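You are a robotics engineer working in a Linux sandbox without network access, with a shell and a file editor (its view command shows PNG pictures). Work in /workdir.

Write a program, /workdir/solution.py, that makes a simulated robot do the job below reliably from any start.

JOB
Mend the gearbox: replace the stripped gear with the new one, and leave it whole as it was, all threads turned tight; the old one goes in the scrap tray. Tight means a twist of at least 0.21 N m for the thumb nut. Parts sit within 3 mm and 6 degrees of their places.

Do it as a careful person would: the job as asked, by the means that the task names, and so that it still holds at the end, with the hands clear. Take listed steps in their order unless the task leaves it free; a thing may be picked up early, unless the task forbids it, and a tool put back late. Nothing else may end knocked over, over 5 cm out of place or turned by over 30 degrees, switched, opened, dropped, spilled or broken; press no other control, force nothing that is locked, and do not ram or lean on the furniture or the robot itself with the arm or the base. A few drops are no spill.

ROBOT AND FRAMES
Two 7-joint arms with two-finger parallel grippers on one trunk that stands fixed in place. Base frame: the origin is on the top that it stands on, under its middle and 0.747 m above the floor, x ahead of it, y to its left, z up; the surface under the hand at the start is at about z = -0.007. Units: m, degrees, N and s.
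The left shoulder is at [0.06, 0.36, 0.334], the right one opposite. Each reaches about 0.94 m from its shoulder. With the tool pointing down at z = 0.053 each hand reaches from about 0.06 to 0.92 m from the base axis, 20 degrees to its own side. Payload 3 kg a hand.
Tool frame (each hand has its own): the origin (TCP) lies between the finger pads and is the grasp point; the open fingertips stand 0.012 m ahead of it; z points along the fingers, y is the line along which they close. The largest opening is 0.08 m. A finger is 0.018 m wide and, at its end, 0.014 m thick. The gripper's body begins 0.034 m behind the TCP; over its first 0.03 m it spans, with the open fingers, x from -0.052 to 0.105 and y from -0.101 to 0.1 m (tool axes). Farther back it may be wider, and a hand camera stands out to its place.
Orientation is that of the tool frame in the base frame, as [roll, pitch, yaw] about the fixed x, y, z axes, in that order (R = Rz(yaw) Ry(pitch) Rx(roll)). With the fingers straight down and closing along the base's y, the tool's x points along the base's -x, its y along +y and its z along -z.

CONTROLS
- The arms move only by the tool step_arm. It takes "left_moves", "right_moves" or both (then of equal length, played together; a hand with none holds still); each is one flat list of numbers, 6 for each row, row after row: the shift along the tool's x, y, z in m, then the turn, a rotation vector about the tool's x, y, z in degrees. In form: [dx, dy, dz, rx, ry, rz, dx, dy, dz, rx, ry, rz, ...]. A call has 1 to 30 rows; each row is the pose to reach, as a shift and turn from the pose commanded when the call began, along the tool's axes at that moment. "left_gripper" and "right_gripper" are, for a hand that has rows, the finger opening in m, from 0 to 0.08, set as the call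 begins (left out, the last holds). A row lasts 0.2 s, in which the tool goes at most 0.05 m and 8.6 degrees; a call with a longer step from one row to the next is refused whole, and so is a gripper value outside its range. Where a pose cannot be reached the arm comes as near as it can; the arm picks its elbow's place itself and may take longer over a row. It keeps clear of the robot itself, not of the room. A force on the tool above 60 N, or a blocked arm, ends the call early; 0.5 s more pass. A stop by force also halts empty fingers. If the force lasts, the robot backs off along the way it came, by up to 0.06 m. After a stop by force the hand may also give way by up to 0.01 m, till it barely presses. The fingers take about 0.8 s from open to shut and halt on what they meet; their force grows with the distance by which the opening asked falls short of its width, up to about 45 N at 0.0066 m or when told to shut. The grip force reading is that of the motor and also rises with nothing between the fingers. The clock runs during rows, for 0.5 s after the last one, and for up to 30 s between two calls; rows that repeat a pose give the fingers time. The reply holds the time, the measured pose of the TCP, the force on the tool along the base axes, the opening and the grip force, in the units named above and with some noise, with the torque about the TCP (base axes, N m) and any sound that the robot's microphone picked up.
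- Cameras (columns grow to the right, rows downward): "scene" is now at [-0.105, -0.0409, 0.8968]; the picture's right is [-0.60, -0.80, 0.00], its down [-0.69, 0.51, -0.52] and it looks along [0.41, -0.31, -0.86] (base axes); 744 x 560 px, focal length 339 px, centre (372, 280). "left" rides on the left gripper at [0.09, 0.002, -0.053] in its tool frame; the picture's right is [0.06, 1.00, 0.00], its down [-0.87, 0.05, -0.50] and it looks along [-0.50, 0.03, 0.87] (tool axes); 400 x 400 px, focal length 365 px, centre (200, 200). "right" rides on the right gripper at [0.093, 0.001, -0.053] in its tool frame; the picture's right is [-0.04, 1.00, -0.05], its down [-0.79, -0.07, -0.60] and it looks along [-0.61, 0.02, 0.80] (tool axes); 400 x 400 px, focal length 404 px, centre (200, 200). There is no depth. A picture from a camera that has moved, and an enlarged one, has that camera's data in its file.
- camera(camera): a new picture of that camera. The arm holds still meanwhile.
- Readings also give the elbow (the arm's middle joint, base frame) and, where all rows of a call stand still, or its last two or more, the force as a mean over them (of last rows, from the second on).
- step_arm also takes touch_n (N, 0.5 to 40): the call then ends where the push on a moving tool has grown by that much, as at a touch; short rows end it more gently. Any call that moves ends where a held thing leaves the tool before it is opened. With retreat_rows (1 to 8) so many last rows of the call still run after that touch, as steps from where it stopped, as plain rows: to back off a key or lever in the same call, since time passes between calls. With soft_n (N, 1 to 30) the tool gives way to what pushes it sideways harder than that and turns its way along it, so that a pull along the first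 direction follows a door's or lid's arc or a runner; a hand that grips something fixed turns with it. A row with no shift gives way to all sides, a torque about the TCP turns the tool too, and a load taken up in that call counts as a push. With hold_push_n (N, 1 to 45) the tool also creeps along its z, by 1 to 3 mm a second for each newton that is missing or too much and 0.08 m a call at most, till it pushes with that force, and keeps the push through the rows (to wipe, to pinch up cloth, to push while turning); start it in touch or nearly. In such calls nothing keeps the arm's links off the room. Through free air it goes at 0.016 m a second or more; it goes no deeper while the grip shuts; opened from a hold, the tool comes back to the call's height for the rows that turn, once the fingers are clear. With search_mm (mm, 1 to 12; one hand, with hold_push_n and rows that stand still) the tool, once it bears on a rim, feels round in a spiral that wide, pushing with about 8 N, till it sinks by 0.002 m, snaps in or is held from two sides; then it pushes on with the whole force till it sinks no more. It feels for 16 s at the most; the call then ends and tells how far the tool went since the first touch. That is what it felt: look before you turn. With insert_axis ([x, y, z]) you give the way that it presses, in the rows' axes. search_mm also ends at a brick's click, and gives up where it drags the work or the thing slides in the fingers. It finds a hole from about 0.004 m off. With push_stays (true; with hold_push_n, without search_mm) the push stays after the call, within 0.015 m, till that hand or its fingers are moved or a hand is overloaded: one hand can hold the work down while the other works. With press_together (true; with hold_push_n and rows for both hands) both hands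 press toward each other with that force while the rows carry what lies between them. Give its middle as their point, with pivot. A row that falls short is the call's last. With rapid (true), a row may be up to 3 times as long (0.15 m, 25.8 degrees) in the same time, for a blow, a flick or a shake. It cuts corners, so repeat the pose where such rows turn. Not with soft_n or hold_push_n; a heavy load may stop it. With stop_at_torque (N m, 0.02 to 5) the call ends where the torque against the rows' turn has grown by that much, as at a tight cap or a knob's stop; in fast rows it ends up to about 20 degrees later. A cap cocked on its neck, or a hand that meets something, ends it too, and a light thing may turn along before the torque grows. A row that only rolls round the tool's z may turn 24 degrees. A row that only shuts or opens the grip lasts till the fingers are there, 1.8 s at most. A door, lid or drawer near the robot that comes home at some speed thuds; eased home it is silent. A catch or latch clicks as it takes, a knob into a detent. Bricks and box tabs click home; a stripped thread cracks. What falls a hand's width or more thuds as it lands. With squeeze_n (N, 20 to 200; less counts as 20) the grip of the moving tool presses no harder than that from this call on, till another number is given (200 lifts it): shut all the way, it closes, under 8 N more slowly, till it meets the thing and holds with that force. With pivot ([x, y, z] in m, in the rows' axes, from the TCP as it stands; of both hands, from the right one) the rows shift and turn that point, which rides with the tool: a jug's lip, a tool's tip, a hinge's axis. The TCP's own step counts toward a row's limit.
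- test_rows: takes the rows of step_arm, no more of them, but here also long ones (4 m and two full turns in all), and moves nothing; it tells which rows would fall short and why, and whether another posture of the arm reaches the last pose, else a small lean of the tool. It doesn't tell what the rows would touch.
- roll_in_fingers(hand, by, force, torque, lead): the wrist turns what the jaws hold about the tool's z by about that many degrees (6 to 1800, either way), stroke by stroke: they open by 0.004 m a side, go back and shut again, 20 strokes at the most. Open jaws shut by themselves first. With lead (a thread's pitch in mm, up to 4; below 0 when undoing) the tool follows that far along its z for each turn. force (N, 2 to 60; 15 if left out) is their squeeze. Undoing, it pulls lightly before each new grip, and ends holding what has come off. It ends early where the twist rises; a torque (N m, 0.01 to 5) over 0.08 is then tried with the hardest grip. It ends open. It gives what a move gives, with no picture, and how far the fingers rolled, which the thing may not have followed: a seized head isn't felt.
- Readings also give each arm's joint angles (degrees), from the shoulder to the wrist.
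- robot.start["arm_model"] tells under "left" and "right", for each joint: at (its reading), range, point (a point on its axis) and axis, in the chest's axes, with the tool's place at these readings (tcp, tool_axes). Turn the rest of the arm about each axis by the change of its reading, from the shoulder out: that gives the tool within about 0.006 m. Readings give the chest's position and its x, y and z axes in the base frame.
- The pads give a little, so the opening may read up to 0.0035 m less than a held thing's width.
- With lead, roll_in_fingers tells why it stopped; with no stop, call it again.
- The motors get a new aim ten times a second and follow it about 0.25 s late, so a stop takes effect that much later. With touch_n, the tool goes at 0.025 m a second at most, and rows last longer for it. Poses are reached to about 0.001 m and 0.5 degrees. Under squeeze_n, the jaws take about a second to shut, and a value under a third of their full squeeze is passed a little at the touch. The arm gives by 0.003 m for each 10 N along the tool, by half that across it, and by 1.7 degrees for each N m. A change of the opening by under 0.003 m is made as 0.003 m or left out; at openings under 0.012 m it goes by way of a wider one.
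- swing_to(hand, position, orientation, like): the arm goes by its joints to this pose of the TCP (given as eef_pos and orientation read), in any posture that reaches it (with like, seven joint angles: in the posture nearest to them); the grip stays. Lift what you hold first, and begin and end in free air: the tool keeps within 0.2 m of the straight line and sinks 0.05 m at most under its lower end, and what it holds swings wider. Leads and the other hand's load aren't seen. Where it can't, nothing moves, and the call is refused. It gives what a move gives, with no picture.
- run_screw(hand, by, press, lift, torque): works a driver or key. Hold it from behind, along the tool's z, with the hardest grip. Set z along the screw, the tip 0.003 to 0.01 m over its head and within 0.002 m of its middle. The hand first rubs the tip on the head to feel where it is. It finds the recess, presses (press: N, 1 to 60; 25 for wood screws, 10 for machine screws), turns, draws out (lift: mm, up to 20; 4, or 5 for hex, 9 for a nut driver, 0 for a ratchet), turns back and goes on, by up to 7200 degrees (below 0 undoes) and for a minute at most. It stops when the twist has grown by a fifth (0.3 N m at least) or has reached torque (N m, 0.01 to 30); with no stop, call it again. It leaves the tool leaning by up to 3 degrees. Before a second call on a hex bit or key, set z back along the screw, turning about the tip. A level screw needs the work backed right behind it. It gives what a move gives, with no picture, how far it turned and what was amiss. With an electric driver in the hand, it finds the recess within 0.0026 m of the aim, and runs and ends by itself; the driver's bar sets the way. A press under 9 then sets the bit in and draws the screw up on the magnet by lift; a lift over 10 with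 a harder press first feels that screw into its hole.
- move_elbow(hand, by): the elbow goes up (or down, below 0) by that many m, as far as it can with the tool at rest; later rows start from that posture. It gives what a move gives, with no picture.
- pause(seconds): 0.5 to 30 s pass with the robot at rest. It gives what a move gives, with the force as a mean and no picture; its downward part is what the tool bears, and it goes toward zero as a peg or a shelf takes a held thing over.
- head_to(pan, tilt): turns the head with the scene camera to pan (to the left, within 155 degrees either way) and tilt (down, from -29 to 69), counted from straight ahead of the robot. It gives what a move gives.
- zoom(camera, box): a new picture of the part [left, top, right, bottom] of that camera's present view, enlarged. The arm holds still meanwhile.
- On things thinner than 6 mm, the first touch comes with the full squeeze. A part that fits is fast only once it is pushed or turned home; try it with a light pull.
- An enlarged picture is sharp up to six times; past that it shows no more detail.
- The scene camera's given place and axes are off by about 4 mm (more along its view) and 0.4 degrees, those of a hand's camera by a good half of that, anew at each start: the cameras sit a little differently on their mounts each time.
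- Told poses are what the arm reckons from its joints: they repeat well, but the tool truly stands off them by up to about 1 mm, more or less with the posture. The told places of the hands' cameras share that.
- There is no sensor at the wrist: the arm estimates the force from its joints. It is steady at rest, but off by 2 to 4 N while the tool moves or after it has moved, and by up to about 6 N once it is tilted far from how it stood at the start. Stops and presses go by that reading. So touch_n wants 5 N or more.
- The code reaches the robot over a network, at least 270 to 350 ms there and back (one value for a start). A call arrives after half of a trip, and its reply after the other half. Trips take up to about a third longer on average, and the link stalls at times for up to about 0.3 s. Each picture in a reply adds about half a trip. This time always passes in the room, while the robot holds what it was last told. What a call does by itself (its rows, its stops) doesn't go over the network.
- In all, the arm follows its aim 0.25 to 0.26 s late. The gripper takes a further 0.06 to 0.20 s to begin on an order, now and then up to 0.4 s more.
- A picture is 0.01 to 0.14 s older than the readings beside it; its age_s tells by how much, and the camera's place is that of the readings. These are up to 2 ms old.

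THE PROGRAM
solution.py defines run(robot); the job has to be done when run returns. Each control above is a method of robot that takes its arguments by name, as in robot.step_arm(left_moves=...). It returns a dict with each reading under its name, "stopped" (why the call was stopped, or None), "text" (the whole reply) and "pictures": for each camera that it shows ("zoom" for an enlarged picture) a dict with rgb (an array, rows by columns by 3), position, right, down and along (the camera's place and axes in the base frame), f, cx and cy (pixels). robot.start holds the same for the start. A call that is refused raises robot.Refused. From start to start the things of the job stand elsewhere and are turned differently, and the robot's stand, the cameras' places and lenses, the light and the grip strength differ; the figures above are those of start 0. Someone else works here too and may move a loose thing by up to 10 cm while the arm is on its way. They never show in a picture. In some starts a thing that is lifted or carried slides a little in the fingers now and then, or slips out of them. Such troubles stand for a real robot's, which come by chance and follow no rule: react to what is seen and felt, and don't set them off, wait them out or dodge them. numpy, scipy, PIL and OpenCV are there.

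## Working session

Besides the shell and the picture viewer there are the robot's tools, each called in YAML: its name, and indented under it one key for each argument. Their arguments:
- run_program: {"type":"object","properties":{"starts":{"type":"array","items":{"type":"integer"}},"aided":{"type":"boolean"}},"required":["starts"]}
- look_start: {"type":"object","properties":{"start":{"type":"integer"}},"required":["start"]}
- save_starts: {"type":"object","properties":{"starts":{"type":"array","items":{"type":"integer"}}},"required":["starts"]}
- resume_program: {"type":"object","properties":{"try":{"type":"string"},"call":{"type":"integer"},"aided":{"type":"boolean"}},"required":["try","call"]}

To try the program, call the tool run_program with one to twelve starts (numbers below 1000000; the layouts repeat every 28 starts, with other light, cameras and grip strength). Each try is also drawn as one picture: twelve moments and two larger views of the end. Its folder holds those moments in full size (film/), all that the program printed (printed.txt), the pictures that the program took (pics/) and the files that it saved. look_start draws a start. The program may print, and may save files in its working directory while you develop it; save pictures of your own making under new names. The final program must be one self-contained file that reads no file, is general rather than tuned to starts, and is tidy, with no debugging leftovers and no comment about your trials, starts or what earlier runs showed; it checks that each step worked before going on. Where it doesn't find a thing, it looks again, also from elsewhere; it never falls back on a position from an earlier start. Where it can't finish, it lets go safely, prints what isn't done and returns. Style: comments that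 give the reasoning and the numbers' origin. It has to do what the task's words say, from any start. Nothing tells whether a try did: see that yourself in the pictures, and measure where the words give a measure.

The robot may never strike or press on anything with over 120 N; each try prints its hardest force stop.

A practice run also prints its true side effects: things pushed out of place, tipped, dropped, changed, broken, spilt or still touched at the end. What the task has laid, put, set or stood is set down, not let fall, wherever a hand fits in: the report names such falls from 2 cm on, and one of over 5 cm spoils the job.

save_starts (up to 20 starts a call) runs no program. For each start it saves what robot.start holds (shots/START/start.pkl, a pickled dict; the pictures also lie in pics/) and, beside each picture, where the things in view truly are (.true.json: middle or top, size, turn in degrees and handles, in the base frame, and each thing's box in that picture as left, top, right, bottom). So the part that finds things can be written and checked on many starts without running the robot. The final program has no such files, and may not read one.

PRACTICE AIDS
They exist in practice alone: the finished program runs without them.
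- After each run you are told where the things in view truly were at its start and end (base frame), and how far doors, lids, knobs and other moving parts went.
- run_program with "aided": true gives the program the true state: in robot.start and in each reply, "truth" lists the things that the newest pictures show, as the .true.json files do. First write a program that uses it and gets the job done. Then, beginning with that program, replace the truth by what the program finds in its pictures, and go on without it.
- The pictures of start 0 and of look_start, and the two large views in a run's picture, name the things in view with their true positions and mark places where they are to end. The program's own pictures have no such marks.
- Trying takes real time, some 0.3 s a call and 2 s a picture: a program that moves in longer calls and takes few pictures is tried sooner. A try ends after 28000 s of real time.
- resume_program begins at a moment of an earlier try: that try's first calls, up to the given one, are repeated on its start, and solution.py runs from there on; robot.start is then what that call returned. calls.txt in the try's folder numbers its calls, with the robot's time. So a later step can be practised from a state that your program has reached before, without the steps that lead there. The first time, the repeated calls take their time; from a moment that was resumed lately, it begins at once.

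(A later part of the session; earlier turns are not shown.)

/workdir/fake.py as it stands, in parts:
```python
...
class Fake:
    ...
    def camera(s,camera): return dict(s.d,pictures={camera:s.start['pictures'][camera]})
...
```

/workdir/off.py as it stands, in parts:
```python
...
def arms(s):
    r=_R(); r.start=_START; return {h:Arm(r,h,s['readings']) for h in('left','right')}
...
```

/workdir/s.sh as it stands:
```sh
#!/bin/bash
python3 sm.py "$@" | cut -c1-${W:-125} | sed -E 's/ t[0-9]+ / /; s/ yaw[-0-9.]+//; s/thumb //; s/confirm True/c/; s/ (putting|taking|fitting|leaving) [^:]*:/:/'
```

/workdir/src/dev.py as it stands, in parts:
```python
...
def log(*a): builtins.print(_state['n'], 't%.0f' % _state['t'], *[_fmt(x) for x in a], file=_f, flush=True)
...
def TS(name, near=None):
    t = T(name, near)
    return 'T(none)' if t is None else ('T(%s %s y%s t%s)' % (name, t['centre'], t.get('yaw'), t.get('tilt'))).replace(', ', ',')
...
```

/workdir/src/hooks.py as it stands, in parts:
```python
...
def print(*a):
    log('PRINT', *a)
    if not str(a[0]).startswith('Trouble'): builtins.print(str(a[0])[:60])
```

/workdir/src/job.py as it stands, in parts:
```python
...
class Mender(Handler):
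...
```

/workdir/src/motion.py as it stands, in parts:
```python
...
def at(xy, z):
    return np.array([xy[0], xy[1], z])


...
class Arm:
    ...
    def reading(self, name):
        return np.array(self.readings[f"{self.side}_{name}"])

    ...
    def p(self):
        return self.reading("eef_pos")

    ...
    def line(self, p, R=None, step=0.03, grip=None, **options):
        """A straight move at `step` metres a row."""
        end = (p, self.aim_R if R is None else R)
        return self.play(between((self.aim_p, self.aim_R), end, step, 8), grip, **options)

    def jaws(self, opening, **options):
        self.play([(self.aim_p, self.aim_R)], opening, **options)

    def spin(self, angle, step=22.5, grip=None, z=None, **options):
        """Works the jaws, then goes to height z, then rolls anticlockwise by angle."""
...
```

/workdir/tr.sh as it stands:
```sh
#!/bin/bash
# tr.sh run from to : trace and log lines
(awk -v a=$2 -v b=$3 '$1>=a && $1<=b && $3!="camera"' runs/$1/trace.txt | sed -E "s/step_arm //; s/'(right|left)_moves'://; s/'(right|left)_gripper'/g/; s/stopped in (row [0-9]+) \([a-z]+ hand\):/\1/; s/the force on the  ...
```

```bash
cd /workdir && ./tr.sh 032_start68 195 217 40
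```

```text
195 420.5 {(4,[.0018,-.0025,.0092,0,0,-22.5]),g:0,'stop_at_torque':2.0} [.3713,-.027,.1075] [179.8,.3,-165.8] [.1,2.3,20.7] [-.15,.33,-.51] .0293 59.0 [34.7,10,11.4,146.1,-4.9,23.8,36.2]
196 421.6 {(1,[-.0026,.0016,-.0092,0,0,0])} [.371,-.0271,.1075] [179.9,.2,-165.7] [1.8,.4,.6] [.05,.14,-.39] .0293 59.1 [34.7,10,11.4,146.2,-5,23.9,36.2]
197 422.9 {(1,[0,0,0,0,0,0]),g:.041} [.3706,-.027,.1076] [179.9,-.1,-165.3] [-.4,0,.7] [.08,.2,-.25] .0414 .0 [34.5,10.1,11.7,146,-4.5,24.3,35.4]
197 t423 twist -0.26 -22.5 [23] T(thumb nut [0.37,-0.027,0.099] y36.0 t0) -59
198 t423 swing False 0 0.18 -59 260.6
199 426.0 {(3,[0,0,0,0,0,-22.5]),g:0,'stop_at_torque':2.0} [.3705,-.0268,.1077] [179.9,-.1,-142.6] [-2.1,1.7,1.7] [-.06,.1,-.27] .0295 58.2 [31.4,10.2,14.6,145.9,-6,24.5,14]
200 427.0 {(1,[0,0,-.0002,0,0,0])} [.3705,-.0268,.1077] [-180,-.1,-142.6] [-1.7,2.1,1] [-.04,.08,-.22] .0295 58.8 [31.4,10.2,14.6,145.9,-6.1,24.5,14]
201 428.3 {(1,[0,0,0,0,0,0]),g:.041} [.3705,-.0268,.1076] [-180,-.1,-142.6] [-.4,.3,.8] [-.05,.11,-.07] .0416 .0 [31.4,10.2,14.6,145.9,-6.1,24.5,13.9]
201 t428 twist -0.2 -22.5 [0] T(thumb nut [0.37,-0.027,0.099] y59.0 t0) -37
202 t428 swing False 0 0.19 -37 260.6
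203 432.3 {(8,[0,0,-.0003,-0,-0,-134.9986]),g:.0} [.3705,-.0265,.1078] [180,0,-7.7] [-1.8,1.8,.4] [-.37,.01,-.13] .0293 58.3 [13.2,11.8,31.6,145.7,-14.7,25,-114.7]
204 433.5 {(2,[0,0,-.0028,0,0,0])} [.3713,-.027,.1104] [180,0,-7.6] [-1.1,.7,-1] [-.14,.03,-.07] .0293 59.0 [12.8,11.3,32,145.7,-14,25.4,-115.4]
204 t434 comes_up True 2.6 [-1.1,0.7,-1]
205 t434 take_hold  see_hold 0.81 thumb nut err[-0.7 -0.0 0.7] yaw6.6 lean0/0
206 435.4 {(2,[0,0,-.0078,0,0,0]),'touch_n':10} [.3713,-.0274,.1184] [180,0,-7.7] [-.4,.9,-.8] [-.1,-.04,-.2] .0293 58.6 [12.2,9.8,32.9,145.9,-12.1,26.4,-116.8]
207 t435 follow_slide  see_hold [-0,0,-0.2] thumb nut err[-0.7 -0.4 0.9] yaw6.5 lean0/0
208 439.0 {(10,[-.0304,-.1084,.0757,0,0,25.7862])} [.3604,.0908,.1016] [-178.9,-.4,-33.4] [.7,1.8,1.1] [-.23,-.09,-.11] .0295 59.2 [28.6,23.3,26.3,129.1,-20.9,30.4,-75.5] ['row 10 the force on the tool passed its limit at 90 N (the readings are from after the 
209 440.3 swing_to {'hand':'right','position':[.36,.091,.102],'like':[35.7,21.99,19.521,129.432,-15.388,29.465,-79.31],'orientation':[-178.9,-.4,-33.4]} [.3603,.091,.1013] [-178.7,-.3,-33.3] [0,0,-.4] [-.07,.1,-.12] .0295 59.1 [34.2,22.3,20.9,129.5,-16.6,29.2,
210 441.9 swing_to {'hand':'right','position':[.36,.091,.102],'like':[55.292,20.448,.946,129.85,-1.432,28.353,-89.087],'orientation':[-178.9,-.4,-33.4]} [.3599,.0907,.1016] [-179.2,-.4,-33.3] [-.5,.3,-1.6] [-.03,-.02,-.08] .0295 59.3 [53,20.7,3.2,129.7,-3.2,28
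210 t442 PRINT Trouble in taking the first nut off: the right arm was stopped in row 10 (right hand): the force on the tool passed its limit at 90 N (the readings are fro
211 t442 follow_slide  see_hold [2.4,0,-2] thumb nut err[1.9 -0.3 2.9] yaw7.0 lean2/1
212 444.1 {(7,[-.0017,.009,.0599,-.8821,-2.2407,15.1573])} [.3653,.0972,.0985] [-177.5,-.4,-33.3] [-.9,-.7,3.7] [-.01,-.06,-.01] .0297 59.2 [52,21.9,4,129.1,-4.2,26.7,-87.2] ['row 3 the force on the tool passed its limit at 89 N (the readings are from after th
213 t444 follow_slide  see_hold [2.4,0,-2.6] thumb nut err[1.4 -0.7 2.4] yaw7.0 lean2/0
214 446.2 {(16,[-.0105,.0058,.0572,-1.1001,-.4305,74.3914])} [.369,.1031,.0985] [-179.1,-.1,-33.3] [-2.2,-1.2,-.6] [.05,-.11,-.19] .0295 58.9 [50.9,23.1,5.1,126.4,-4.2,29.7,-87.5] ['row 3 the force on the tool passed its limit at 112 N (the readings are from a
215 t446 follow_slide  see_hold [1.3,-1.6,-5.5] thumb nut err[1.6 -1.2 1.9] yaw7.1 lean8/9
216 448.6 {(8,[-.0183,-.0013,.0603,-2.6484,6.9807,28.4467])} [.3734,.1086,.0984] [-179,-.2,-33.4] [1.6,2.4,4.5] [-.16,.02,-.11] .0295 58.7 [50.4,23.9,5.6,125,-4.9,30.3,-86.9] ['row 3 the force on the tool passed its limit at 89 N (the readings are from after t
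217 450.2 {(30,[-.0001,.0007,.0416,0,0,0]),'touch_n':6} [.3721,.1072,.0945] [-179.2,-.2,-33.4] [-.1,-.1,1] [-.02,0,-.2] .0295 59.1 [50.3,24.3,5.7,125.2,-5,30,-86.8] ["row 3 TOUCH]
```

```bash
cd /workdir && ./tr.sh 032_start74 30 45 20;  ./tr.sh 032_start74 500 512 20
```

```text
30 68.7 swing_to {'hand':'left','position':[.418,.141,.385],'like':[30.754,-4.495,.397,113.735,.503,100.841,1.297],'orientation':[179.95,-29.95,150.15]} [.4182,.1413,.3845] [179.9,-30,150.3] [-1.2,0,.2] [-.1,-.09,-.06] .0801 .0 [29.3,-4.6,1.8,113.7,.7,100.9,1.
32 70.5 {(1,[.0077,0,-.0134,0,0,0])} [.4181,.1415,.4001] [179.9,-29.9,150.3] [.4,-1.1,-1.2] [.09,.14,-.36] .0801 .1 [29.1,-4.9,1.9,111.8,.7,103,1.2]
33 72.5 swing_to {'hand':'left','position':[.369,.277,.56],'like':[15,-30,0,120,0,90,0],'orientation':[-180,0,165]} [.3697,.2772,.5602] [-179.8,0,165.1] [1.3,-.3,-.5] [.15,.16,-.09] .0801 .0 [14.5,-39.2,.2,121,.3,98.2,-.2]
34 79.4 {(30,[.0317,-.5107,.1678,-15.6942,27.1831,58.5715]),g:.08} [.4705,-.7789,.3922] [179.8,-29.9,135.3] [-2.2,.3,2.4] [-.26,-.24,-.07] .0801 .1 [-25.6,31.1,-29.3,67.2,10.7,114.9,-8.5]
35 80.7 swing_to {'hand':'right','position':[.471,-.779,.392],'like':[-29.579,29.998,-23.158,67.308,8.237,114.536,-6.764],'orientation':[179.9,-29.95,135.15]} [.471,-.779,.3926] [179.8,-29.9,135.3] [-3.4,.5,3] [-.32,-.5,-.01] .0801 .2 [-28.3,30.5,-25.2,67,9,11
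36 82.5 swing_to {'hand':'right','position':[.471,-.779,.392],'like':[-46.517,28.136,1.546,67.475,-.74,113.967,-.373],'orientation':[179.9,-29.95,135.15]} [.4706,-.7789,.392] [180,-29.9,135.2] [-2.2,-.5,1.8] [-.17,-.26,-.02] .0801 .1 [-46,28.5,.8,67.4,-.6,114,
38 87.2 {(16,[.0955,.3059,.0556,-19.9629,.0174,34.778]),g:.08} [.6081,-.4838,.392] [-179.8,-29.8,94.8] [-1.1,.4,1.2] [-.3,-.19,-.22] .0801 .1 [-27.7,8.1,6.2,100.1,25.6,86.6,58.9]
40 90.8 {(22,[.3236,.0157,.186,62.388,-.0381,-108.3757]),g:.08} [.627,-.3883,.5114] [179.8,-29.7,128.4] [-2.1,0,1.8] [-.34,-.32,-.05] .0801 .0 [-20.3,19.6,12.5,65.8,17.9,115.8,48.8] ['the right wrist leant on something, up to 86 N', 'row 9 the arm was blocked]
40 t91 PRINT Trouble in finding the things: the right arm was stopped in row 9 (right hand): the arm was blocked; the commanded pose is now the measured one
41 91.9 {(1,[0,0,0,0,0,0])} [.3698,.2771,.5601] [-179.9,-.1,165.1] [-.1,1.4,-1.3] [-.05,-.03,-.05] .0801 .1 [14.5,-39.1,.2,120.9,.2,98.3,-.2] ['the right wrist leant on something, up to 6 N']
42 93.0 swing_to {'hand':'left','position':[.369,.277,.56],'like':[15,-30,0,120,0,90,0],'orientation':[-180,0,165]} [.3698,.2771,.5602] [-179.9,-.1,165.1] [-.4,1.4,-1.3] [-.05,-.08,-.05] .0801 .1 [14.5,-39.1,.2,120.9,.2,98.3,-.2]
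43 94.1 {(1,[0,0,0,0,0,0])} [.6269,-.3883,.5116] [179.7,-29.7,128.3] [-1.8,0,2] [-.35,-.33,-.08] .0801 .0 [-20.3,19.6,12.5,65.9,18,115.7,48.9]
44 96.9 swing_to {'hand':'right','position':[.369,-.277,.56],'like':[15,-30,0,120,0,90,0],'orientation':[-180,0,-165]} [.3691,-.2776,.5604] [179.8,.1,-164.8] [-.3,.2,1.5] [-.09,.04,-.01] .0801 .2 [14.6,-39.3,.1,121.1,.2,98.1,-.5]
45 98.2 head_to {'pan':0,'tilt':62} [.3692,-.2775,.5601] [179.8,0,-164.9] [0,.4,1.3] [-.09,.04,.02] .0801 .0 [14.6,-39.3,.1,121.1,.3,98.2,-.4]
500 1139.3 {(12,[.0039,.0005,.0187,.0527,.108,-74.959]),g:.04} [.4163,-.059,.1386] [179.8,-.1,-139.4] [-1.1,-1.2,.8] [-.04,-.09,-.13] .0399 .1 [39.2,6.4,.9,144,.2,29.8,-.6] ['hardest press of base, trunk or arm so far: 105 N']
501 t1139 refine True 0.74 thumb nut err[-0.6 0.6 0.8] yaw-0.4 lean2/0
502 1141.3 {(3,[.0001,.0007,.0203,0,0,0])} [.4154,-.0586,.1174] [179.8,-.2,-139.5] [-2,-.7,1.1] [.03,-.12,-.02] .0399 .0 [39.2,9.6,1.1,144,.1,26.6,-.3] ['hardest press of base, trunk or arm so far: 105 N']
503 1143.8 {(8,[-0,-0,.025,0,0,0]),'touch_n':9} [.4152,-.0585,.093] [179.8,-.1,-139.6] [-1.5,-.7,1.7] [-.04,-.16,-.03] .0399 .0 [43.3,13.5,-2.8,143.8,2.2,22.9,-1.8] ['hardest press of base, trunk or arm so far: 105 N']
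504 1145.0 {(1,[0,0,0,0,0,0]),g:.0} [.4151,-.0586,.0929] [179.8,-.1,-139.6] [-1.6,-.5,1.8] [-.04,-.18,-.03] .0255 67.7 [43.4,13.5,-2.8,143.8,2.2,22.9,-1.8] ['hardest press of base, trunk or arm so far: 105 N']
505 t1145 take_hold  see_hold 0.8 thumb nut err[0.4 -0.4 0.8] yaw-0.4 lean2/0
506 1147.1 {(3,[0,.0001,-.032,0,0,0])} [.415,-.059,.1251] [-179.5,0,-139.5] [-.7,-1.5,-9.4] [-.21,-.76,.06] .0255 68.0 [43.6,8.3,-3.2,144.3,-.1,27.5,0] ['hardest press of base, trunk or arm so far: 105 N']
507 t1147 follow_slide  see_hold [1.6,0,0.3] thumb nut err[-1.0 -1.6 1.7] yaw-1.1 lean3/2
508 1150.3 {(10,[.1328,.0067,.0785,-.2158,-2.0266,-.9133])} [.3539,-.1064,.092] [178.5,3.4,-139.3] [-1.8,-.9,-6.6] [-.32,-.39,-.12] .0258 68.2 [40.4,4.7,1.1,160.1,6.8,12,-5.9] ['hardest press of base, trunk or arm so far: 105 N', 'row 9 the force on the tool p
508 t1150 PRINT Trouble in taking the second nut off: the right arm was stopped in row 9 (right hand): the force on the tool passed its limit at 85 N (the readings are fr
509 t1150 follow_slide  see_hold [2.3,-0.1,-2.6] thumb nut err[-1.0 -1.0 1.4] yaw-0.5 lean2/0
510 1152.5 {(12,[.0579,.002,.0448,-3.6159,-1.5599,-60.511])} [.3578,-.103,.0876] [178.6,4.1,-139.5] [-.9,-1.8,-4] [-.05,-.07,.01] .0258 68.3 [40.1,6.1,1.4,159.6,6.6,10.3,-5.4] ['hardest press of base, trunk or arm so far: 105 N', 'row 3 the force on the tool p
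511 t1152 follow_slide  see_hold [2,-0,-6] thumb nut err[-1.1 -0.5 0.4] yaw-0.7 lean1/0
512 1154.8 {(8,[.0636,.0019,.0428,-.8428,.3765,-30.8118])} [.3601,-.1029,.0876] [178.4,4,-139.4] [-.7,0,-8.5] [-.57,-.54,0] .0258 68.3 [38,6.3,3.2,159.2,6.7,10.6,-6.1] ['hardest press of base, trunk or arm so far: 105 N', 'row 3 the force on the tool passed it
```

```bash
cd /workdir && awk '$1>=140 && $1<=198' runs/032_start68/log.txt | cut -c1-150 | head -40; echo; awk '$1>=345 && $1<=508' runs/032_start74/log.txt | grep -v " seek " | cut -c1-150 | head -60
```

```text
142 t326 comes_up True 2.9 [-0.4,-0.9,-1.5]
143 t326 take_hold  see_hold 0.8 thumb nut err[-0.7 -0.1 1.0] yaw10.6 lean0/0
145 t328 follow_slide  see_hold [-0,-0,-0.2] thumb nut err[-0.5 0.3 1.0] yaw10.6 lean0/0
146 t330 DROP thumb nut [0.3688,0.0097,0.1354]
147 t332 PRINT Trouble in taking the first nut off: the thumb nut slipped out of the fingers
153 t343 refine True 0.56 gearbox err[0.5 -0.4 -0.6] yaw0.6 lean0/0
155 t345 refine True 0.56 gearbox err[0.3 -0.6 -0.6] yaw0.6 lean0/0
159 t351 height_on_seat sits 0.0091 0.77 thumb nut T(thumb nut [0.371,-0.027,0.099] y10.0 t0)
164 t364 refine True 0.8 tray err[-0.4 -1.0 -0.6] yaw0.4 lean0/0
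167 t369 refine True 0.77 new gear err[0.1 -0.2 -0.6] yaw-0.1 lean0/0
171 t379 refine True 0.59 gearbox err[0.2 -0.2 -0.6] yaw0.6 lean0/0
183 t401 twist -0.25 -22.5 [9] T(thumb nut [0.371,-0.028,0.099] y31.0 t0) -80
184 t401 swing True 19.9 0.49 -80 260.6
187 t408 twist 0 19.9 [0] T(thumb nut [0.371,-0.027,0.099] y11.0 t0) -80
190 t412 twist -0.03 -22.5 [16] T(thumb nut [0.37,-0.027,0.099] y35.0 t0) -80
191 t412 swing True 19.9 0.49 -80 260.6
194 t419 twist -0.02 19.9 [0] T(thumb nut [0.37,-0.027,0.099] y15.0 t0) -80
197 t423 twist -0.26 -22.5 [23] T(thumb nut [0.37,-0.027,0.099] y36.0 t0) -59
198 t423 swing False 0 0.18 -59 260.6

345 t811 comes_up True 3.3 [-0.4,-0.2,-0.5]
346 t811 take_hold  see_hold 0.79 thumb nut err[-0.5 0.2 2.9] yaw1.8 lean0/0
348 t812 follow_slide  see_hold [-0,0,1] thumb nut err[-1.2 0.6 1.5] yaw1.8 lean0/0
349 t815 DROP thumb nut [0.3279,0.0778,0.1292]
350 t817 PRINT Trouble in taking the first nut off: the thumb nut slipped out of the fingers
356 t829 refine True 0.53 gearbox err[-0.1 0.4 -0.1] yaw0.1 lean0/0
358 t831 refine True 0.52 gearbox err[-0.1 0.4 -0.1] yaw0.1 lean0/0
362 t837 height_on_seat sits 0.006 0.65 thumb nut T(thumb nut [0.314,0.044,0.089] y20.0 t0)
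367 t849 refine True 0.81 tray err[-0.5 1.6 -0.1] yaw0.7 lean0/0
371 t857 refine True 0.72 new gear err[0.4 0.2 -0.1] yaw-0.1 lean0/0
375 t864 refine True 0.56 gearbox err[-0.3 0.5 -0.1] yaw0.1 lean0/0
387 t884 twist -0.32 -22.5 [9] T(thumb nut [0.314,0.045,0.089] y42.0 t0) -107
388 t884 swing True 21.1 0.61 -107 232.1
391 t891 twist 0.03 21.1 [0] T(thumb nut [0.314,0.045,0.089] y21.0 t0) -107
394 t895 twist 0.01 -22.5 [16] T(thumb nut [0.314,0.045,0.089] y44.0 t0) -107
395 t895 swing True 20.9 0.64 -107 232.1
398 t902 twist 0 20.9 [0] T(thumb nut [0.314,0.045,0.089] y23.0 t0) -107
401 t906 twist -0.17 -22.5 [23] T(thumb nut [0.314,0.045,0.089] y45.0 t0) -87
402 t906 swing False 0 0.18 -87 232.1
405 t911 twist -0.13 -22.5 [0] T(thumb nut [0.314,0.045,0.089] y67.0 t0) -65
406 t911 swing False 0 0.15 -65 232.1
408 t916 comes_up True 3.4 [-1.4,-1.6,0.3]
409 t916 take_hold  see_hold 0.75 thumb nut err[0.3 -0.2 1.0] yaw0.1 lean0/0
411 t918 follow_slide  see_hold [0,0,0.3] thumb nut err[-0.0 -0.1 1.0] yaw0.1 lean0/0
417 t932 set_down True [0.355,0.145,0.0127] 0 0
419 t937 refine False 0.1 gearbox err[-102.3 -13.5 -0.1] yaw-90.9 lean0/0
424 t949 refine True 0.34 gearbox err[-0.9 -0.4 -0.1] yaw179.5 lean0/0
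424 t949 confirm True 0.34 gearbox err[-0.9 -0.4 -0.1] yaw179.5 lean0/0 z0
428 t958 PRINT Trouble in taking the second nut off: the jaws did not close on the thumb nut
432 t964 refine True 0.35 gearbox err[-0.6 -0.8 -0.1] yaw179.7 lean0/0
434 t966 refine True 0.36 gearbox err[-0.8 -0.6 -0.1] yaw179.7 lean0/0
438 t972 height_on_seat sits None 0.19 thumb nut T(thumb nut [0.355,0.144,0.005] y-129.0 t0)
444 t985 refine True 0.81 tray err[-0.5 1.7 -0.1] yaw0.7 lean0/0
449 t997 refine True 0.58 thumb nut err[-0.2 0.4 -0.1] yaw0.1 lean0/0
452 t1004 refine True 0.73 new gear err[0.4 0.3 -0.1] yaw-0.1 lean0/0
460 t1043 confirm True 0.53 thumb nut err[0.0 -0.2 -0.2] yaw0.6 lean3/0 z78
462 t1052 refine True 0.7 thumb nut err[0.3 0.2 -0.2] yaw0.7 lean3/0
466 t1058 take_hold  see_hold 0.76 thumb nut err[0.2 0.4 -0.2] yaw0.7 lean3/0
468 t1060 follow_slide  see_hold [2.8,-0.7,-1.5] thumb nut err[-1.6 -1.6 3.4] yaw0.8 lean3/3
470 t1064 DROP thumb nut [0.3851,-0.0702,0.1053]
471 t1066 PRINT Trouble in taking the second nut off: the thumb nut slipped out of the fingers
475 t1071 refine True 0.38 gearbox err[-0.2 -0.4 -0.1] yaw-179.6 lean0/0
477 t1073 refine True 0.36 gearbox err[0.0 -0.4 -0.1] yaw-179.7 lean0/0
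481 t1079 height_on_seat sits None 0.19 thumb nut T(thumb nut [0.355,0.144,0.005] y-129.0 t0)
485 t1090 refine True 0.81 tray err[-0.6 1.9 -0.1] yaw0.7 lean0/0
490 t1103 refine True 0.58 thumb nut err[-0.2 0.4 -0.1] yaw0.3 lean0/0
493 t1110 refine True 0.72 new gear err[0.2 0.3 -0.1] yaw-0.0 lean0/0
499 t1130 confirm True 0.6 thumb nut err[-0.4 0.3 0.8] yaw0.7 lean2/0 z79
501 t1139 refine True 0.74 thumb nut err[-0.6 0.6 0.8] yaw-0.4 lean2/0
505 t1145 take_hold  see_hold 0.8 thumb nut err[0.4 -0.4 0.8] yaw-0.4 lean2/0
507 t1147 follow_slide  see_hold [1.6,0,0.3] thumb nut err[-1.0 -1.6 1.7] yaw-1.1 lean3/2
508 t1150 PRINT Trouble in taking the second nut off: the right arm was stopped in row 9 (right hand): the force on the tool passed its limit at 85 N 
```

look_start:
  start: 74

```text
t: 0.0
left_eef_pos: [0.4847, -0.0241, 0.2609]
left_orientation: [-180.0, 0.0, 180.0]
left_ft_force: [-0.1, -0.3, 0.3]
left_ft_torque: [0.02, -0.02, 0.01]
left_opening: 0.0801
left_grasp_force: 0.0
left_joint angles: [30.5, 8.8, 12.0, 118.6, -2.2, 52.9, 43.7]
left_elbow: [0.161, 0.2799, 0.634]
right_eef_pos: [0.573, -0.3601, 0.2612]
right_orientation: [180.0, 0.0, -180.0]
right_ft_force: [0.0, 0.0, 0.0]
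right_ft_torque: [0.01, -0.01, 0.0]
right_opening: 0.0801
right_grasp_force: 0.1
right_joint angles: [-0.4, -0.9, 0.3, 130.8, 0.0, 50.1, 0.0]
right_elbow: [0.138, -0.3598, 0.6511]
chest position: [0.0003, -0.0001, 0.334]
chest axes: [[1.0, 0.0, 0.0], [0.0, 1.0, 0.0], [0.0, 0.0, 1.0]]
head pan, tilt: [-23.4, 66.8]
pictures: runs/033_start74/pics/000_scene.png, runs/033_start74/pics/000_right.png, runs/033_start74/pics/000_left.png
```

View /workdir/runs/033_start74/pics/000_scene.png

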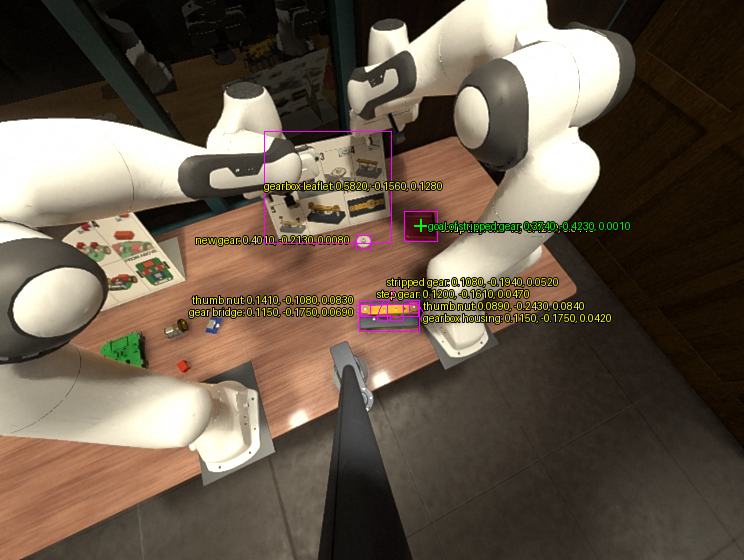

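```bash
cd /workdir && cat src/table.py
```

```text
# ---------------------------------------------------------------- the table

BALL = Rotation.create_group("I").apply([0.6, 0.0, 0.8])


def cover_arm(view, arm):
    """Strikes an arm out of a picture of the scene: it is as white as paper."""
    bar = 0.075 * at(unit(arm.sense * arm.reading("joint angles")[0] + 90), 0)
    elbow, wrist = arm.reading("elbow"), arm.wrist(arm.p, arm.R)
    for a, b, radius in ((at(arm.shoulder, 0) - [0.05, 0, 0], arm.shoulder, 0.075),
                         (arm.shoulder - bar, arm.shoulder + bar, 0.065),
                         (arm.shoulder, elbow, 0.09), (elbow, wrist, 0.11), (wrist, arm.p + 0.07 * UP, 0.11)):
        view.cover(np.r_[a + radius * BALL, b + radius * BALL])


def cover_fingers(view, arm):
    for side in (-1, 1):
        corners = [[x * half, side * (arm.opening / 2 + y), z] for x in (-1, 1) for half, y, z in (
            (0.011, -0.002, 0.014), (0.011, 0.017, 0.014), (0.013, -0.002, -0.04),
            (0.013, 0.034, -0.02), (0.013, 0.034, -0.04))]
        view.cover(corners @ arm.R.T + arm.p)


class Table:
    """Where the top has been seen bare, and the leaflets that stand on it."""

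    CELL = 0.005
    CORNER = np.array([-0.2, -1.1])

    def __init__(self):
        self.z = -0.005  # the middle of its range, until the gearbox is measured
        self.cells = np.stack(np.mgrid[:230, :440], axis=-1) * self.CELL + self.CORNER
        self.bare = np.zeros(self.cells.shape[:2], bool)
        self.top = ~self.bare
        self.leaflets = []

    def index(self, xy):
        ij = np.round((xy[..., :2] - self.CORNER) / self.CELL).astype(int)
        return tuple(np.moveaxis(np.clip(ij, 0, np.array(self.bare.shape) - 1), -1, 0))

    def patch(self, corners, margin=0.0):
        """The cells under these points' hull."""
        corners = (corners[:, None, :2] + circle(margin + 1e-4, 0, 8)).reshape(-1, 2)
        hull = cv2.convexHull(np.int32((corners - self.CORNER)[:, ::-1] / self.CELL * 16))
        return cv2.fillConvexPoly(np.zeros(self.bare.shape, np.uint8), hull, 1, shift=4) > 0

    def heights(self, arms, small=0.05):
        """How high the things stand that are no part of the job. Where no wood has been seen,
        a small one may stand."""
        heights = np.where(self.bare | ~self.top, 0.0, small)
        heights[~self.top & (self.cells[..., 0] > 0.65)] = 0.5  # a wall may stand behind the table
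        for pose in self.leaflets:
            depth, half, top = pose.size * LEAFLET_CORNER
            # Its foot runs on behind it by a third; 12 mm is the doubt in its place.
            under = self.patch(pose.to_base(LEAFLET.edges[:, 0] * [1.3, 1, 1]), 0.012)
            board = np.minimum(((self.cells - pose.xy) @ unit(pose.yaw) + 0.012) / depth, 1.03) * top
            heights[under] = np.maximum(board[under], 0)
        for arm in arms:
            plate = self.patch(oblong(0.135, 0.105) + arm.shoulder[:2] - [0.04, 0])
            heights[plate] = 0.012
            heights[length(self.cells - arm.shoulder[:2]) < 0.072] = 0.4
        heights[length(self.cells) < 0.08] = 0.4  # the head's mast
        return self.z + heights

    def colours(self, view):
        """Sorts pixels by how their tint differs from the wood's in the same picture,
        which takes out the camera's cast and most of the light."""
        red, green, blue = np.log(cv2.GaussianBlur(view.rgb, (0, 0), 0.8) + 4).transpose(2, 0, 1)
        tints = np.dstack([red - blue, red - green, green])
        x, y = self.cells.transpose(2, 0, 1)
        points = level(self.cells[self.bare if self.bare.any() else (x > 0) & (x < 0.45) & (abs(y) < 0.3)], self.z)
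        points = points[view.shows(points)]
        if len(points) < 50:
            return None
        wood = np.median(sample(tints, view.pixels(points)), axis=0)
        warmth, light = tints[..., 0] / wood[0], green - wood[2]
        redness = tints[..., 1] - wood[1] * np.clip(warmth, 0.6, 1.2)
        kinds = dict(wood=(warmth > 0.62) & (warmth < 1.6) & (abs(redness) < 0.13) & (light > -1.2),
                     pale=(warmth < 0.62) & (warmth > -0.2) & (light > -1.2) & (abs(tints[..., 1]) < 0.3),
                     paper=((warmth < 0.7) & (abs(tints[..., 1]) < 0.35)) * np.clip(2 + 2 * light, 0, 1),
                     lit=light > -0.55,
                     slate=(warmth < 0.4) & (light < 0.1),
                     yellow=(green - blue > 0.5) & (tints[..., 1] > -0.1),
                     red=(tints[..., 1] > wood[1] + 0.15) & (red > wood[1] + wood[2] - 1.6))
        return {name: np.float32(mask) * view.open for name, mask in kinds.items()}

    def note(self, view):
        """Adds the wood that this view shows to what is known to be bare."""
        kinds = self.colours(view)
        if kinds:
            pixels = view.pixels(level(self.cells.reshape(-1, 2), self.z))
            wood = sample(kinds["wood"], pixels).reshape(self.bare.shape) > 0.5
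            self.bare |= ndimage.binary_opening(wood, np.ones((3, 3))) & self.top

    def find_top(self, view):
        """The top is the hull of the well-lit wood: floor and doors are darker."""
        pixels = view.pixels(level(self.cells.reshape(-1, 2), self.z))
        kinds = self.colours(view)
        wood = sample(kinds["wood"] * kinds["lit"], pixels).reshape(self.bare.shape) > 0.5
        wood = ndimage.binary_opening(wood, np.ones((9, 9)))
        if not wood.any():
            raise Trouble("the table top is not to be seen")
        self.top = self.patch(self.cells[wood])

    def find_leaflets(self, view):
        """A leaflet has paper along the inside of its outline and none outside."""
        kinds = self.colours(view)
        paper = cv2.GaussianBlur(2 * kinds["paper"] - view.open, (0, 0), 1.5)
        spots = self.cells[::2, ::2].reshape(-1, 2)
        spots = spots[(share(kinds["paper"], view, spots, 0.02, self.z) > 0.2) | ~view.shows(level(spots, self.z))]
        spots = spots[(spots[:, 0] > 0.15) & (length(spots) < 0.95)]
        middle = LEAFLET_CORNER * [0.5, 0, 0.5]
        rim = LEAFLET.edges[::3, 0] - middle
        guesses = []
        for yaw in range(-90, 180, 4):
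            facing = spots[(spots - view.eye[:2]) @ unit(yaw) > -0.1]
            for size in (0.94, 1.0, 1.06) if len(facing) else ():
                pose = Pose(0, 0, self.z, yaw, size)
                inside, outside = [sample(paper, view.pixels(pose.to_base(middle + rim * scale) + level(facing, 0)[:, None]))
                                   for scale in (0.93, 1.08)]
                scores = np.mean(np.minimum(inside, -outside) + inside, axis=1)
                guesses += [(scores[i], pose.moved(facing[i])) for i in np.argsort(-scores)[:4] if scores[i] > 0.1]
        for _, guess in sorted(guesses, reverse=True)[:150]:
            if all(length(guess.to_base(middle) - known.to_base(middle)) > 0.3 for known in self.leaflets):
                pose = fit(LEAFLET, guess, [view], dict(x=0.02, y=0.02, yaw=4, size=0.04), 0.02)
                if likeness(LEAFLET, pose, [view]) > 0.45:
                    self.leaflets.append(pose)

    def cover_leaflets(self, view):
        """Gearboxes are printed on them."""
        for pose in self.leaflets:
            corners = pose.to_base(LEAFLET.edges[:, 0])
            ahead = corners[(corners - view.eye) @ view.axes[2] > 0.02]
            if len(ahead):
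                view.cover(ahead)


def share(mask, view, spots, radius, z):
    """How much of a ring round each spot has this colour."""
    return sample(mask, view.pixels(level(spots, z)[:, None] + level(circle(radius, 0, 12), 0))).mean(axis=1)


def doubts(shift, yaw, **others):
    return dict(x=shift, y=shift, yaw=yaw, **others)


def best_fit(shape, guesses, views, doubt, reach=0.004, judge=likeness):
    """Fits from each guess; gives the best likeness and its pose."""
    poses = [fit(shape, guess, views, doubt, reach) for guess in guesses]
    return max(((judge(shape, pose, views), pose) for pose in poses), default=(0.0, None))


def turned(pose, angles):
    return [pose._replace(yaw=pose.yaw + angle) for angle in angles]


def spot_things(table, view):
    """The likeliest gearbox, new gear and tray in a view of the table, with their likeness.
    Colour only picks the spots worth trying; the edges decide."""
    kinds = table.colours(view)
    if not kinds:
        return {}
    z = table.z
    spots = grid(np.array([0.3, 0]), 1.0, 0.004)
    spots = spots[view.shows(level(spots, z)) & table.top[table.index(spots)]]
    slate = share(kinds["slate"], view, spots, 0.037, z + HOUSING_TOP)
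    yellow = share(kinds["yellow"], view, spots, 0.008, z + NUT_SEAT)
    pale = share(kinds["pale"], view, spots, 0.018, z + 0.009) - share(kinds["pale"], view, spots, 0.04, z)
    red = share(kinds["red"], view, spots, 0.042, z + 0.015)
    found = {}
    finer = (spots[pale > 0.4][:, None] + grid(np.zeros(2), 0.00133, 0.00133)).reshape(-1, 2)  # for the teeth
    for name, shape, likely, step, yaws, twins in (
            ("gearbox", WHOLE, spots[(slate > 0.3) & (yellow > 0.8)], 0.004, range(0, 180, 4), (0, 180)),
            ("new gear", GEAR, finer, 0.0015, np.arange(4) * TOOTH / 4, (0,)),
            ("tray", TRAY, spots[red > 0.7], 0.004, range(0, 90, 6), (0,))):
        poses = [Pose(0, 0, z, yaw, size) for yaw in yaws for size in (0.94, 1.0, 1.06)]
        guesses = [twin for _, pose in search(shape, poses, likely, step, view) for twin in turned(pose, twins)]
        found[name] = best_fit(shape, guesses, [view], doubts(0.005, 5, size=0.04), step)
    return found
```

```bash
cd /workdir && for s in 61 63 72 73 76 77; do ./s.sh 032_start$s 16 | cut -c1-110; done
```

```text
== 032_start61 f0 w0 p5 
   158 DROP nut [0.4024,-0.2158,0.0964]
   187 c 0.72 nut err[0.3 -0.2 -0.0] lean0/0 z0
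   276 DROP stripped gear [0.4091,-0.4885,0.1284]
   314 c 0.47 stripped gear err[0.3 0.3 -0.3] lean1/0 z36
   347 DROP new gear [0.2506,-0.6046,0.0498]
   384 c 0.81 new gear err[-0.5 -0.3 -0.0] lean0/0 z0
   434 DROP bridge [0.3759,-0.2576,0.1283]
   479 c 0.43 bridge err[-0.6 -142.0 28.9] lean180/90 z35
   479: the bridge lies on its back, and the hand can't turn it over
   515 c 0.43 bridge err[-2.9 -132.5 50.8] lean180/90 z57
   515: the bridge lies on its back, and the hand can't turn it over
   590 c 0.41 bridge err[-3.0 -141.7 29.2] lean180/90 z35
   593: there is no place where the hand can turn the nuts
   740 c 0.38 bridge err[-5.3 -146.6 29.2] lean180/90 z35
   740: the bridge lies on its back, and the hand can't turn it over
   878 Not done: fitting the bridge; putting the first nut on; putting the second nut on; leaving the gearbox 
== 032_start63 f0 w0 p1 
   156 DROP nut [0.4153,-0.247,0.1311]
   258 DROP nut [0.4366,-0.4732,0.1248]
   284: the right arm was stopped in row 11 (right hand): the arm was blocked; the commanded
   308: the right arm was stopped in row 11 (right hand): the arm was blocked; the commanded
   365: the right arm was stopped in row 11 (right hand): the arm was blocked; the commanded
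   389 c 0.91 nut err[160.6 -84.1 -120.5] lean1/0 z-4
   389: there is no room to take the nut
   405: there is no room to take the nut
   431 Not done: taking the second nut off; taking the bridge off; putting the stripped gear in the tray; fitt
  ! 3 284 606.1 st ['the right wrist leant on something, up to 30 N', 'stopped in row 11 (right hand): the ar
  ! 3 308 664.4 st ['the right wrist leant on something, up to 50 N', 'hardest press of base, trunk or arm so
  ! 3 365 786.7 st ['the right wrist leant on something, up to 37 N', 'hardest press of base, trunk or arm so
== 032_start72 f0 w0 p5 
   158 DROP nut [0.3795,-0.1743,0.0838]
   188 c 0.69 nut err[0.0 1.1 -0.1] lean0/0 z0
   253 DROP nut [0.4067,-0.4267,0.1262]
   316 c 0.58 gearbox err[1.0 -0.5 -0.1] lean0/0 z0
   390 DROP stripped gear [0.4164,-0.3462,0.1315]
   510 DROP nut [0.3725,-0.1988,0.1259]
   542 c 0.53 nut err[-0.5 1.2 0.1] lean180/180 z0
   561 c 0.58 nut err[0.3 0.7 -4.8] lean1/180 z-5
   561: there is no room to take the nut
   578: there is no room to take the nut
   625: there is no room to take the nut
   642: there is no room to take the nut
   659: there is no room to take the nut
   677 Not done: putting the first nut on; putting the second nut on; leaving the gearbox in its place, with i
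== 032_start73 f0 w0 p0 
   178 DROP nut [0.2012,0.0037,0.1123]
   204 c 0.74 nut err[0.1 0.4 -4.6] lean1/180 z-5
   204: there is no room to take the nut
   218: there is no room to take the nut
   260: there is no room to take the nut
   274: there is no room to take the nut
   288: there is no room to take the nut
   315 Not done: taking the first nut off; taking the second nut off; taking the bridge off; putting the strip
== 032_start76 f0 w0 p2 
   227 DROP bridge [0.5051,-0.0949,0.0696]
   259 c 0.64 bridge err[7.8 6.1 -130.7] lean180/0 z0
   259: the bridge lies on its back, and the hand can't turn it over
   292 c 0.71 bridge err[7.9 6.2 -131.7] lean179/0 z-1
   292: the bridge lies on its back, and the hand can't turn it over
   353 c 0.72 bridge err[7.6 6.2 -131.0] lean179/0 z-1
   353: the bridge lies on its back, and the hand can't turn it over
   388 c 0.72 bridge err[7.6 6.1 -131.0] lean179/0 z-1
   388: the bridge lies on its back, and the hand can't turn it over
   422 c 0.62 bridge err[7.4 6.0 -129.8] lean180/0 z-0
   422: the bridge lies on its back, and the hand can't turn it over
   442 Not done: taking the bridge off; putting the stripped gear in the tray; fitting the new gear; fitting t
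== 032_start77 f0 w0 p5 
   220 DROP nut [0.3939,-0.3841,0.1068]
   262 c 0.4 nut err[-0.4 -0.6 1.0] lean90/90 z0
   309 DROP stripped gear [0.2691,-0.6603,0.0631]
   340 c 0.49 nut err[0.3 -0.6 -0.3] lean0/0 z0
   357 c 0.52 stripped gear err[-0.4 -0.5 0.4] lean0/0 z4
   387 c 0.74 new gear err[-0.2 0.4 -0.3] lean0/0 z0
   434 DROP bridge [0.4882,-0.2204,0.1763]
   543 c 0.38 bridge err[-380.5 -143.9 -10.8] lean175/90 z-7
   543: the bridge lies on its back, and the hand can't turn it over
   581 c 0.41 bridge err[-380.2 -144.4 -8.5] lean174/90 z-5
   581: the bridge lies on its back, and the hand can't turn it over
   646 c 0.4 bridge err[-379.8 -144.0 -8.4] lean174/90 z-7
   646: the bridge lies on its back, and the hand can't turn it over
   683 c 0.4 bridge err[-380.4 -144.3 -9.3] lean174/90 z-6
   683: the bridge lies on its back, and the hand can't turn it over
   754 Not done: fitting the bridge; putting the first nut on; putting the second nut on; leaving the gearbox 
```

```bash
cd /workdir && cat e11.py | cut -c1-220; cat build.sh tail.py; cat state.py | cut -c1-200; ./tr.sh 032_start68 171 194 30 | cut -c1-170
```

```text
def run(robot):
    robot.start=dict(robot.start,pictures={h:robot.camera(camera=h)['pictures'][h] for h in('left','right')})
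    M=Mender(robot); arm=M.arms[1]; p=arm.p.copy()
    def yaw(): return T('housing')['yaw']
    def nut(): return T('thumb nut',arm.p)
    def do(tag,angle,step,press,**o):
        q=at(nut()['centre'],p[2]); arm.resync(); h=arm.stance()[1]
        arm.line(q+.002*UP,tool_axes(h)); arm.line(q)
        a0=yaw(); n0=wrap(nut()['yaw']-yaw())
        arm.spin(angle,step=step,grip=0,z=q[2]-press,**o)
        t=arm.reading('ft_torque'); f=arm.reading('ft_force'); w=arm.opening; z=arm.p[2]
        arm.spin(0,z=q[2]); arm.jaws(.038)
        log(tag,angle,step,press,'tq',(t-arm.reading('ft_torque'))[2],'F',(f-arm.reading('ft_force'))[2],'w',w,'dz',round(1000*(z-q[2]),1),'box',wrap(yaw()-a0),'nut',n0,wrap(nut()['yaw']-yaw()))
    for ang,press in ((22.5,.0035),(15,.0035),(22.5,0),(10,.0035)):
        do('slow',-10,2,.0035)
        do('flick',-ang,24,press)
        do('back',10,3,0)
        do('flick',-ang,24,press)
        do('back',10,3,0)
        do('free',22.5,24,.0035)
        do('free',22.5,24,0)
        do('slow',-30,5,.0035)
#!/bin/bash
cd /workdir; P="hdr.py src/motion.py src/sight.py src/parts.py src/table.py src/hand.py src/job.py"
if [ "$1" = final ]; then cat $P > solution.py; else cat $P src/dev.py src/hooks.py "$@" tail.py > solution.py; fi
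python3 -m pyflakes solution.py 2>/dev/null | grep -v "redefin\|imported but"; python3 -c "import runpy,os;os.makedirs('/tmp/fk',exist_ok=True);os.chdir('/tmp/fk');runpy.run_path('/workdir/solution.py')"
_run0=run
def run(robot):
    import traceback
    try: _run0(Spy(robot))
    except Exception:
        log(traceback.format_exc()); builtins.print('CRASH')
from off import *
from off import _R,_START
def state(r,n,side='right'):
    S=[s for s in shots(r) if s['n']<=n]; rb=_R(); rb.start=_START; M=Mender(rb); T=M.table
    M.arm=[a for a in M.arms if a.side==side][0]
    V=[mkview(s) for s in S if s['n']<22 or 'measure_box' in str(s['tag'])]; T.find_top(V[0]); T.find_leaflets(V[0])
    for v in V: T.cover_leaflets(v); T.note(v)
    for th,nm in((M.box,'housing'),(M.new_gear,'new gear'),(M.tray,'scrap')):
        th.pose=tpose(S[6],nm,1.0 if nm=='scrap' else None); T.bare|=T.patch(th.hull(),0.025); th.pose=tpose(S[-1],nm,1.0 if nm=='scrap' else None)
    T.z=M.box.pose.z; M.arm.readings.update(S[-1]['readings']); M.arm.resync(1.0)
    return M,S
def hmap(M,*ign):
    h=M.heights(*ign)-M.table.z; im=cv2.applyColorMap(np.uint8(np.clip(np.sqrt(np.maximum(h,0)/0.3),0,1)*255),cv2.COLORMAP_JET); im[~M.table.top]//=2
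    return cv2.resize(im[::-1,::-1][30:200,110:380],None,fx=2.4,fy=2.4,interpolation=0)
171 t379 refine True 0.59 gearbox err[0.2 -0.2 -0.6] yaw0.6 lean0/0
172 382.9 {(8,[-.1121,.0688,.0469,-.0817,-.0794,38.3763]),g:.043} [.3699,-.0262,.138] [-179.9,.2,-178] [.3,-1,.3] [.14,.2,-.09] .0436 .1 [38.3,5.1,8.6,146.2,-2,28.7,46.6]
173 385.7 {(9,[-.0003,-.0002,.0299,0,0,0]),'touch_n':9} [.3714,-.0267,.1082] [-179.9,.2,-177.9] [.8,.1,-.1] [.13,.02,-.16] .0436 .1 [38.4,9.9,8,146,-3.8,24.2,47.8]
174 387.5 {(2,[0,0,0,-0,0,14.9999]),g:.041} [.3712,-.0267,.1081] [-179.9,.2,167.1] [-.8,-.4,.5] [.11,-.1,-.09] .0407 .0 [40.3,9.8,6.3,146,-3.1,24.2,62.2]
175 388.9 {(1,[0,0,0,0,0,0]),g:.0} [.3712,-.0267,.108] [-179.9,.2,167.1] [-.8,-.6,.6] [.1,-.11,-.09] .0293 58.5 [40.3,9.8,6.3,146,-3.1,24.2,62.2]
176 390.5 {(2,[0,0,0,0,-0,-14.9999]),g:.041} [.3712,-.0266,.1082] [-180,.2,-177.8] [.2,-.1,.7] [-.06,.03,-.13] .0414 .0 [38.2,9.8,8.2,146,-3.9,24.1,47.7]
177 392.0 {(1,[0,0,0,0,0,0]),g:.0} [.371,-.027,.1079] [-179.9,.3,-178] [-.1,-.2,.7] [-.04,-.04,-.17] .0313 59.0 [38.2,9.8,8.2,146.1,-3.9,24.1,47.9]
178 393.5 {(2,[0,0,0,0,-0,-14.9999]),g:.041} [.3712,-.0269,.1079] [180,-.1,-162.7] [-.5,-.6,.1] [.11,.04,-.19] .0412 .1 [35.9,10,10.4,145.9,-4.2,24.5,32.6]
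179 394.9 {(1,[0,0,0,0,0,0]),g:.0} [.3712,-.0269,.108] [180,-.1,-162.9] [-.6,-.2,.3] [.05,.01,-.17] .0313 58.7 [35.9,10,10.4,145.9,-4.2,24.5,32.8]
180 396.7 {(3,[0,0,0,-0,0,29.9997]),g:.041} [.371,-.0268,.1078] [-180,-.1,166.9] [-.2,.6,-.1] [-.13,.12,-.02] .0412 .1 [39.8,9.9,6.7,145.9,-2.6,24.4,61.9]
181 398.6 {(3,[.0006,-.001,.0036,-.0437,.1037,-22.5]),g:0,'stop_at_torque':2.0} [.3713,-.028,.1079] [179.9,-.1,-171.1] [1.6,-2.4,6.5] [-.05,.2,-.26] .0293 59.3 [36.5,9.9,
182 399.6 {(1,[-.001,.0007,-.0034,0,0,0])} [.3713,-.028,.1079] [179.9,-.1,-171.1] [1.1,-2.7,.2] [.02,.11,-.28] .0293 59.1 [36.5,9.9,9.7,146,-3.8,24.3,40.6]
183 400.9 {(1,[0,0,0,0,0,0]),g:.041} [.3713,-.0268,.1076] [179.9,-.1,-170.6] [-1,-.4,-.4] [.07,.04,-.01] .0414 .1 [36.4,10,9.8,145.9,-3.9,24.3,40.2]
183 t401 twist -0.25 -22.5 [9] T(thumb nut [0.371,-0.028,0.099] y31.0 t0) -80
184 t401 swing True 19.9 0.49 -80 260.6
185 405.2 {(9,[0,0,0,0,0,19.9182]),g:0,'stop_at_torque':2.0} [.3712,-.0273,.1076] [180,-.1,169.7] [-1.1,-.6,.7] [.01,.1,-.02] .0293 58.8 [39,9.9,7.4,146,-2.8,24.3,59.1]
186 406.3 {(1,[0,0,.0003,0,0,0])} [.3712,-.0273,.1076] [180,-.1,169.7] [-1,-.7,.7] [.03,.11,-.04] .0293 58.4 [39,9.9,7.4,146,-2.8,24.3,59.1]
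187 407.6 {(1,[0,0,0,0,0,0]),g:.041} [.3713,-.0273,.1075] [180,-.1,169.7] [-.9,-.6,.7] [.03,.12,-.02] .0414 .1 [39,9.9,7.4,146,-2.8,24.3,59.1]
187 t408 twist 0 19.9 [0] T(thumb nut [0.371,-0.027,0.099] y11.0 t0) -80
188 409.5 {(3,[.0011,-.0018,.0064,0,0,-22.5]),g:0,'stop_at_torque':2.0} [.3709,-.0268,.1076] [179.9,.1,-168.2] [2.4,-.2,14.5] [-.35,.4,-.28] .0293 59.1 [35.7,10,10.6,146,
189 410.6 {(1,[-.0017,.0012,-.0064,0,0,0])} [.3709,-.0268,.1076] [-180,-.1,-168.1] [1.4,0,1.4] [-.26,.4,-.27] .0293 58.5 [35.6,10,10.6,145.9,-4.3,24.3,38.1]
190 412.0 {(1,[0,0,0,0,0,0]),g:.041} [.3709,-.0268,.1075] [-180,-.1,-168.1] [1.3,.4,.8] [-.26,.39,-.25] .0414 .2 [35.6,10,10.6,145.9,-4.3,24.3,38.1]
190 t412 twist -0.03 -22.5 [16] T(thumb nut [0.37,-0.027,0.099] y35.0 t0) -80
191 t412 swing True 19.9 0.49 -80 260.6
192 416.2 {(9,[0,0,0,0,0,19.8518]),g:0,'stop_at_torque':2.0} [.371,-.027,.1075] [-180,-.1,172.2] [-.1,-.7,.6] [.15,.12,.04] .0293 59.2 [38.2,9.9,8.2,146,-3.2,24.2,57]
193 417.3 {(1,[0,0,.0001,0,0,0])} [.371,-.027,.1075] [-180,-.1,172.3] [-.2,-.7,.6] [.19,.12,.03] .0293 59.7 [38.2,9.9,8.2,146,-3.2,24.2,56.9]
194 418.6 {(1,[0,0,0,0,0,0]),g:.041} [.371,-.0269,.1075] [-180,-.1,172.3] [-.3,-.4,.6] [.16,.1,.06] .0414 .0 [38.2,9.9,8.2,146,-3.2,24.2,56.9]
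194 t419 twist -0.02 19.9 [0] T(thumb nut [0.37,-0.027,0.099] y15.0 t0) -80
```

```bash
cd /workdir && python3 - <<'E'
import glob,numpy as np
S=[]
for d in sorted(glob.glob('runs/03[012]*')+glob.glob('runs/02[89]*')):
    try: L=open(d+'/log.txt').read().split('\n')
    except: continue
    for l in L:
        w=l.split()
        if len(w)>7 and w[2]=='swing':
            try: S.append((float(w[5]),(float(w[6])-float(w[7])+90)%180-90,float(w[4]),d[5:],w[0]))
            except: pass
a=np.array([s[:3] for s in S]); print(len(a)); ok=abs(a[:,1])<28
print(np.percentile(a[ok,0],[0,.5,1,2,5,10,50]))
print([s for s in S if s[0]<.33][:40])
E
```

```text
1408
[0.24    0.36005 0.38    0.4     0.45    0.47    0.58   ]
[(0.24, -2.1999999999999886, 0.0, '030_start34', '983'), (0.26, 0.0, 0.0, '031_start62', '1066'), (0.3, 0.10000000000002274, 0.0, '031_start63', '1117'), (0.18, 40.39999999999998, 0.0, '032_start68', '198'), (0.19, 62.39999999999998, 0.0, '032_start68', '202'), (0.18, 40.89999999999998, 0.0, '032_start74', '402'), (0.15, 62.89999999999998, 0.0, '032_start74', '406')]
```

```bash
cd /workdir && cat > e12.py <<'E'
def run(robot):
    robot.start=dict(robot.start,pictures={h:robot.camera(camera=h)['pictures'][h] for h in('left','right')})
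    M=Mender(robot); arm=M.arms[0]; p=arm.p.copy()
    def show(tag): 
        robot.camera(camera='right'); log(tag,arm.p,arm.reading('ft_force'),arm.reading('ft_torque')[2],TS('thumb nut',arm.p),TS('housing'))
    show('start'); arm.jaws(0); show('grip')
    arm.line(at(arm.aim_p,arm.p[2]+.003),step=.002); show('pull')
    arm.line(at(arm.aim_p,arm.aim_p[2]+.003),step=.002); show('pull')
    arm.spin(20); show('spin')
    arm.spin(40); show('spin')
E
./build.sh e12.py; grep -n "touch_n" runs/032_start74/trace.txt | awk -F: '$1>370 && $1<385' | cut -c1-80; sed -n '170,176p' runs/032_start68/calls.txt | cut -c1-80; grep -c . runs/032_start74/calls.txt;  sed -n '378,384p' runs/032_start74/calls.txt | cut -c1-80
```

```text
377:377 870.1 step_arm {'right_moves':(9,[-0.0001,0.0003,0.0301,0.0,0.0,0.0]),'t
170 379.4 s swing_to
171 379.9 s camera
172 382.9 s step_arm
173 385.7 s step_arm
174 387.5 s step_arm
175 388.9 s step_arm
176 390.5 s step_arm
726
378 871.3 s step_arm
379 872.6 s step_arm
380 874.0 s step_arm
381 875.5 s step_arm
382 877.0 s step_arm
383 878.3 s step_arm
384 880.0 s step_arm
```

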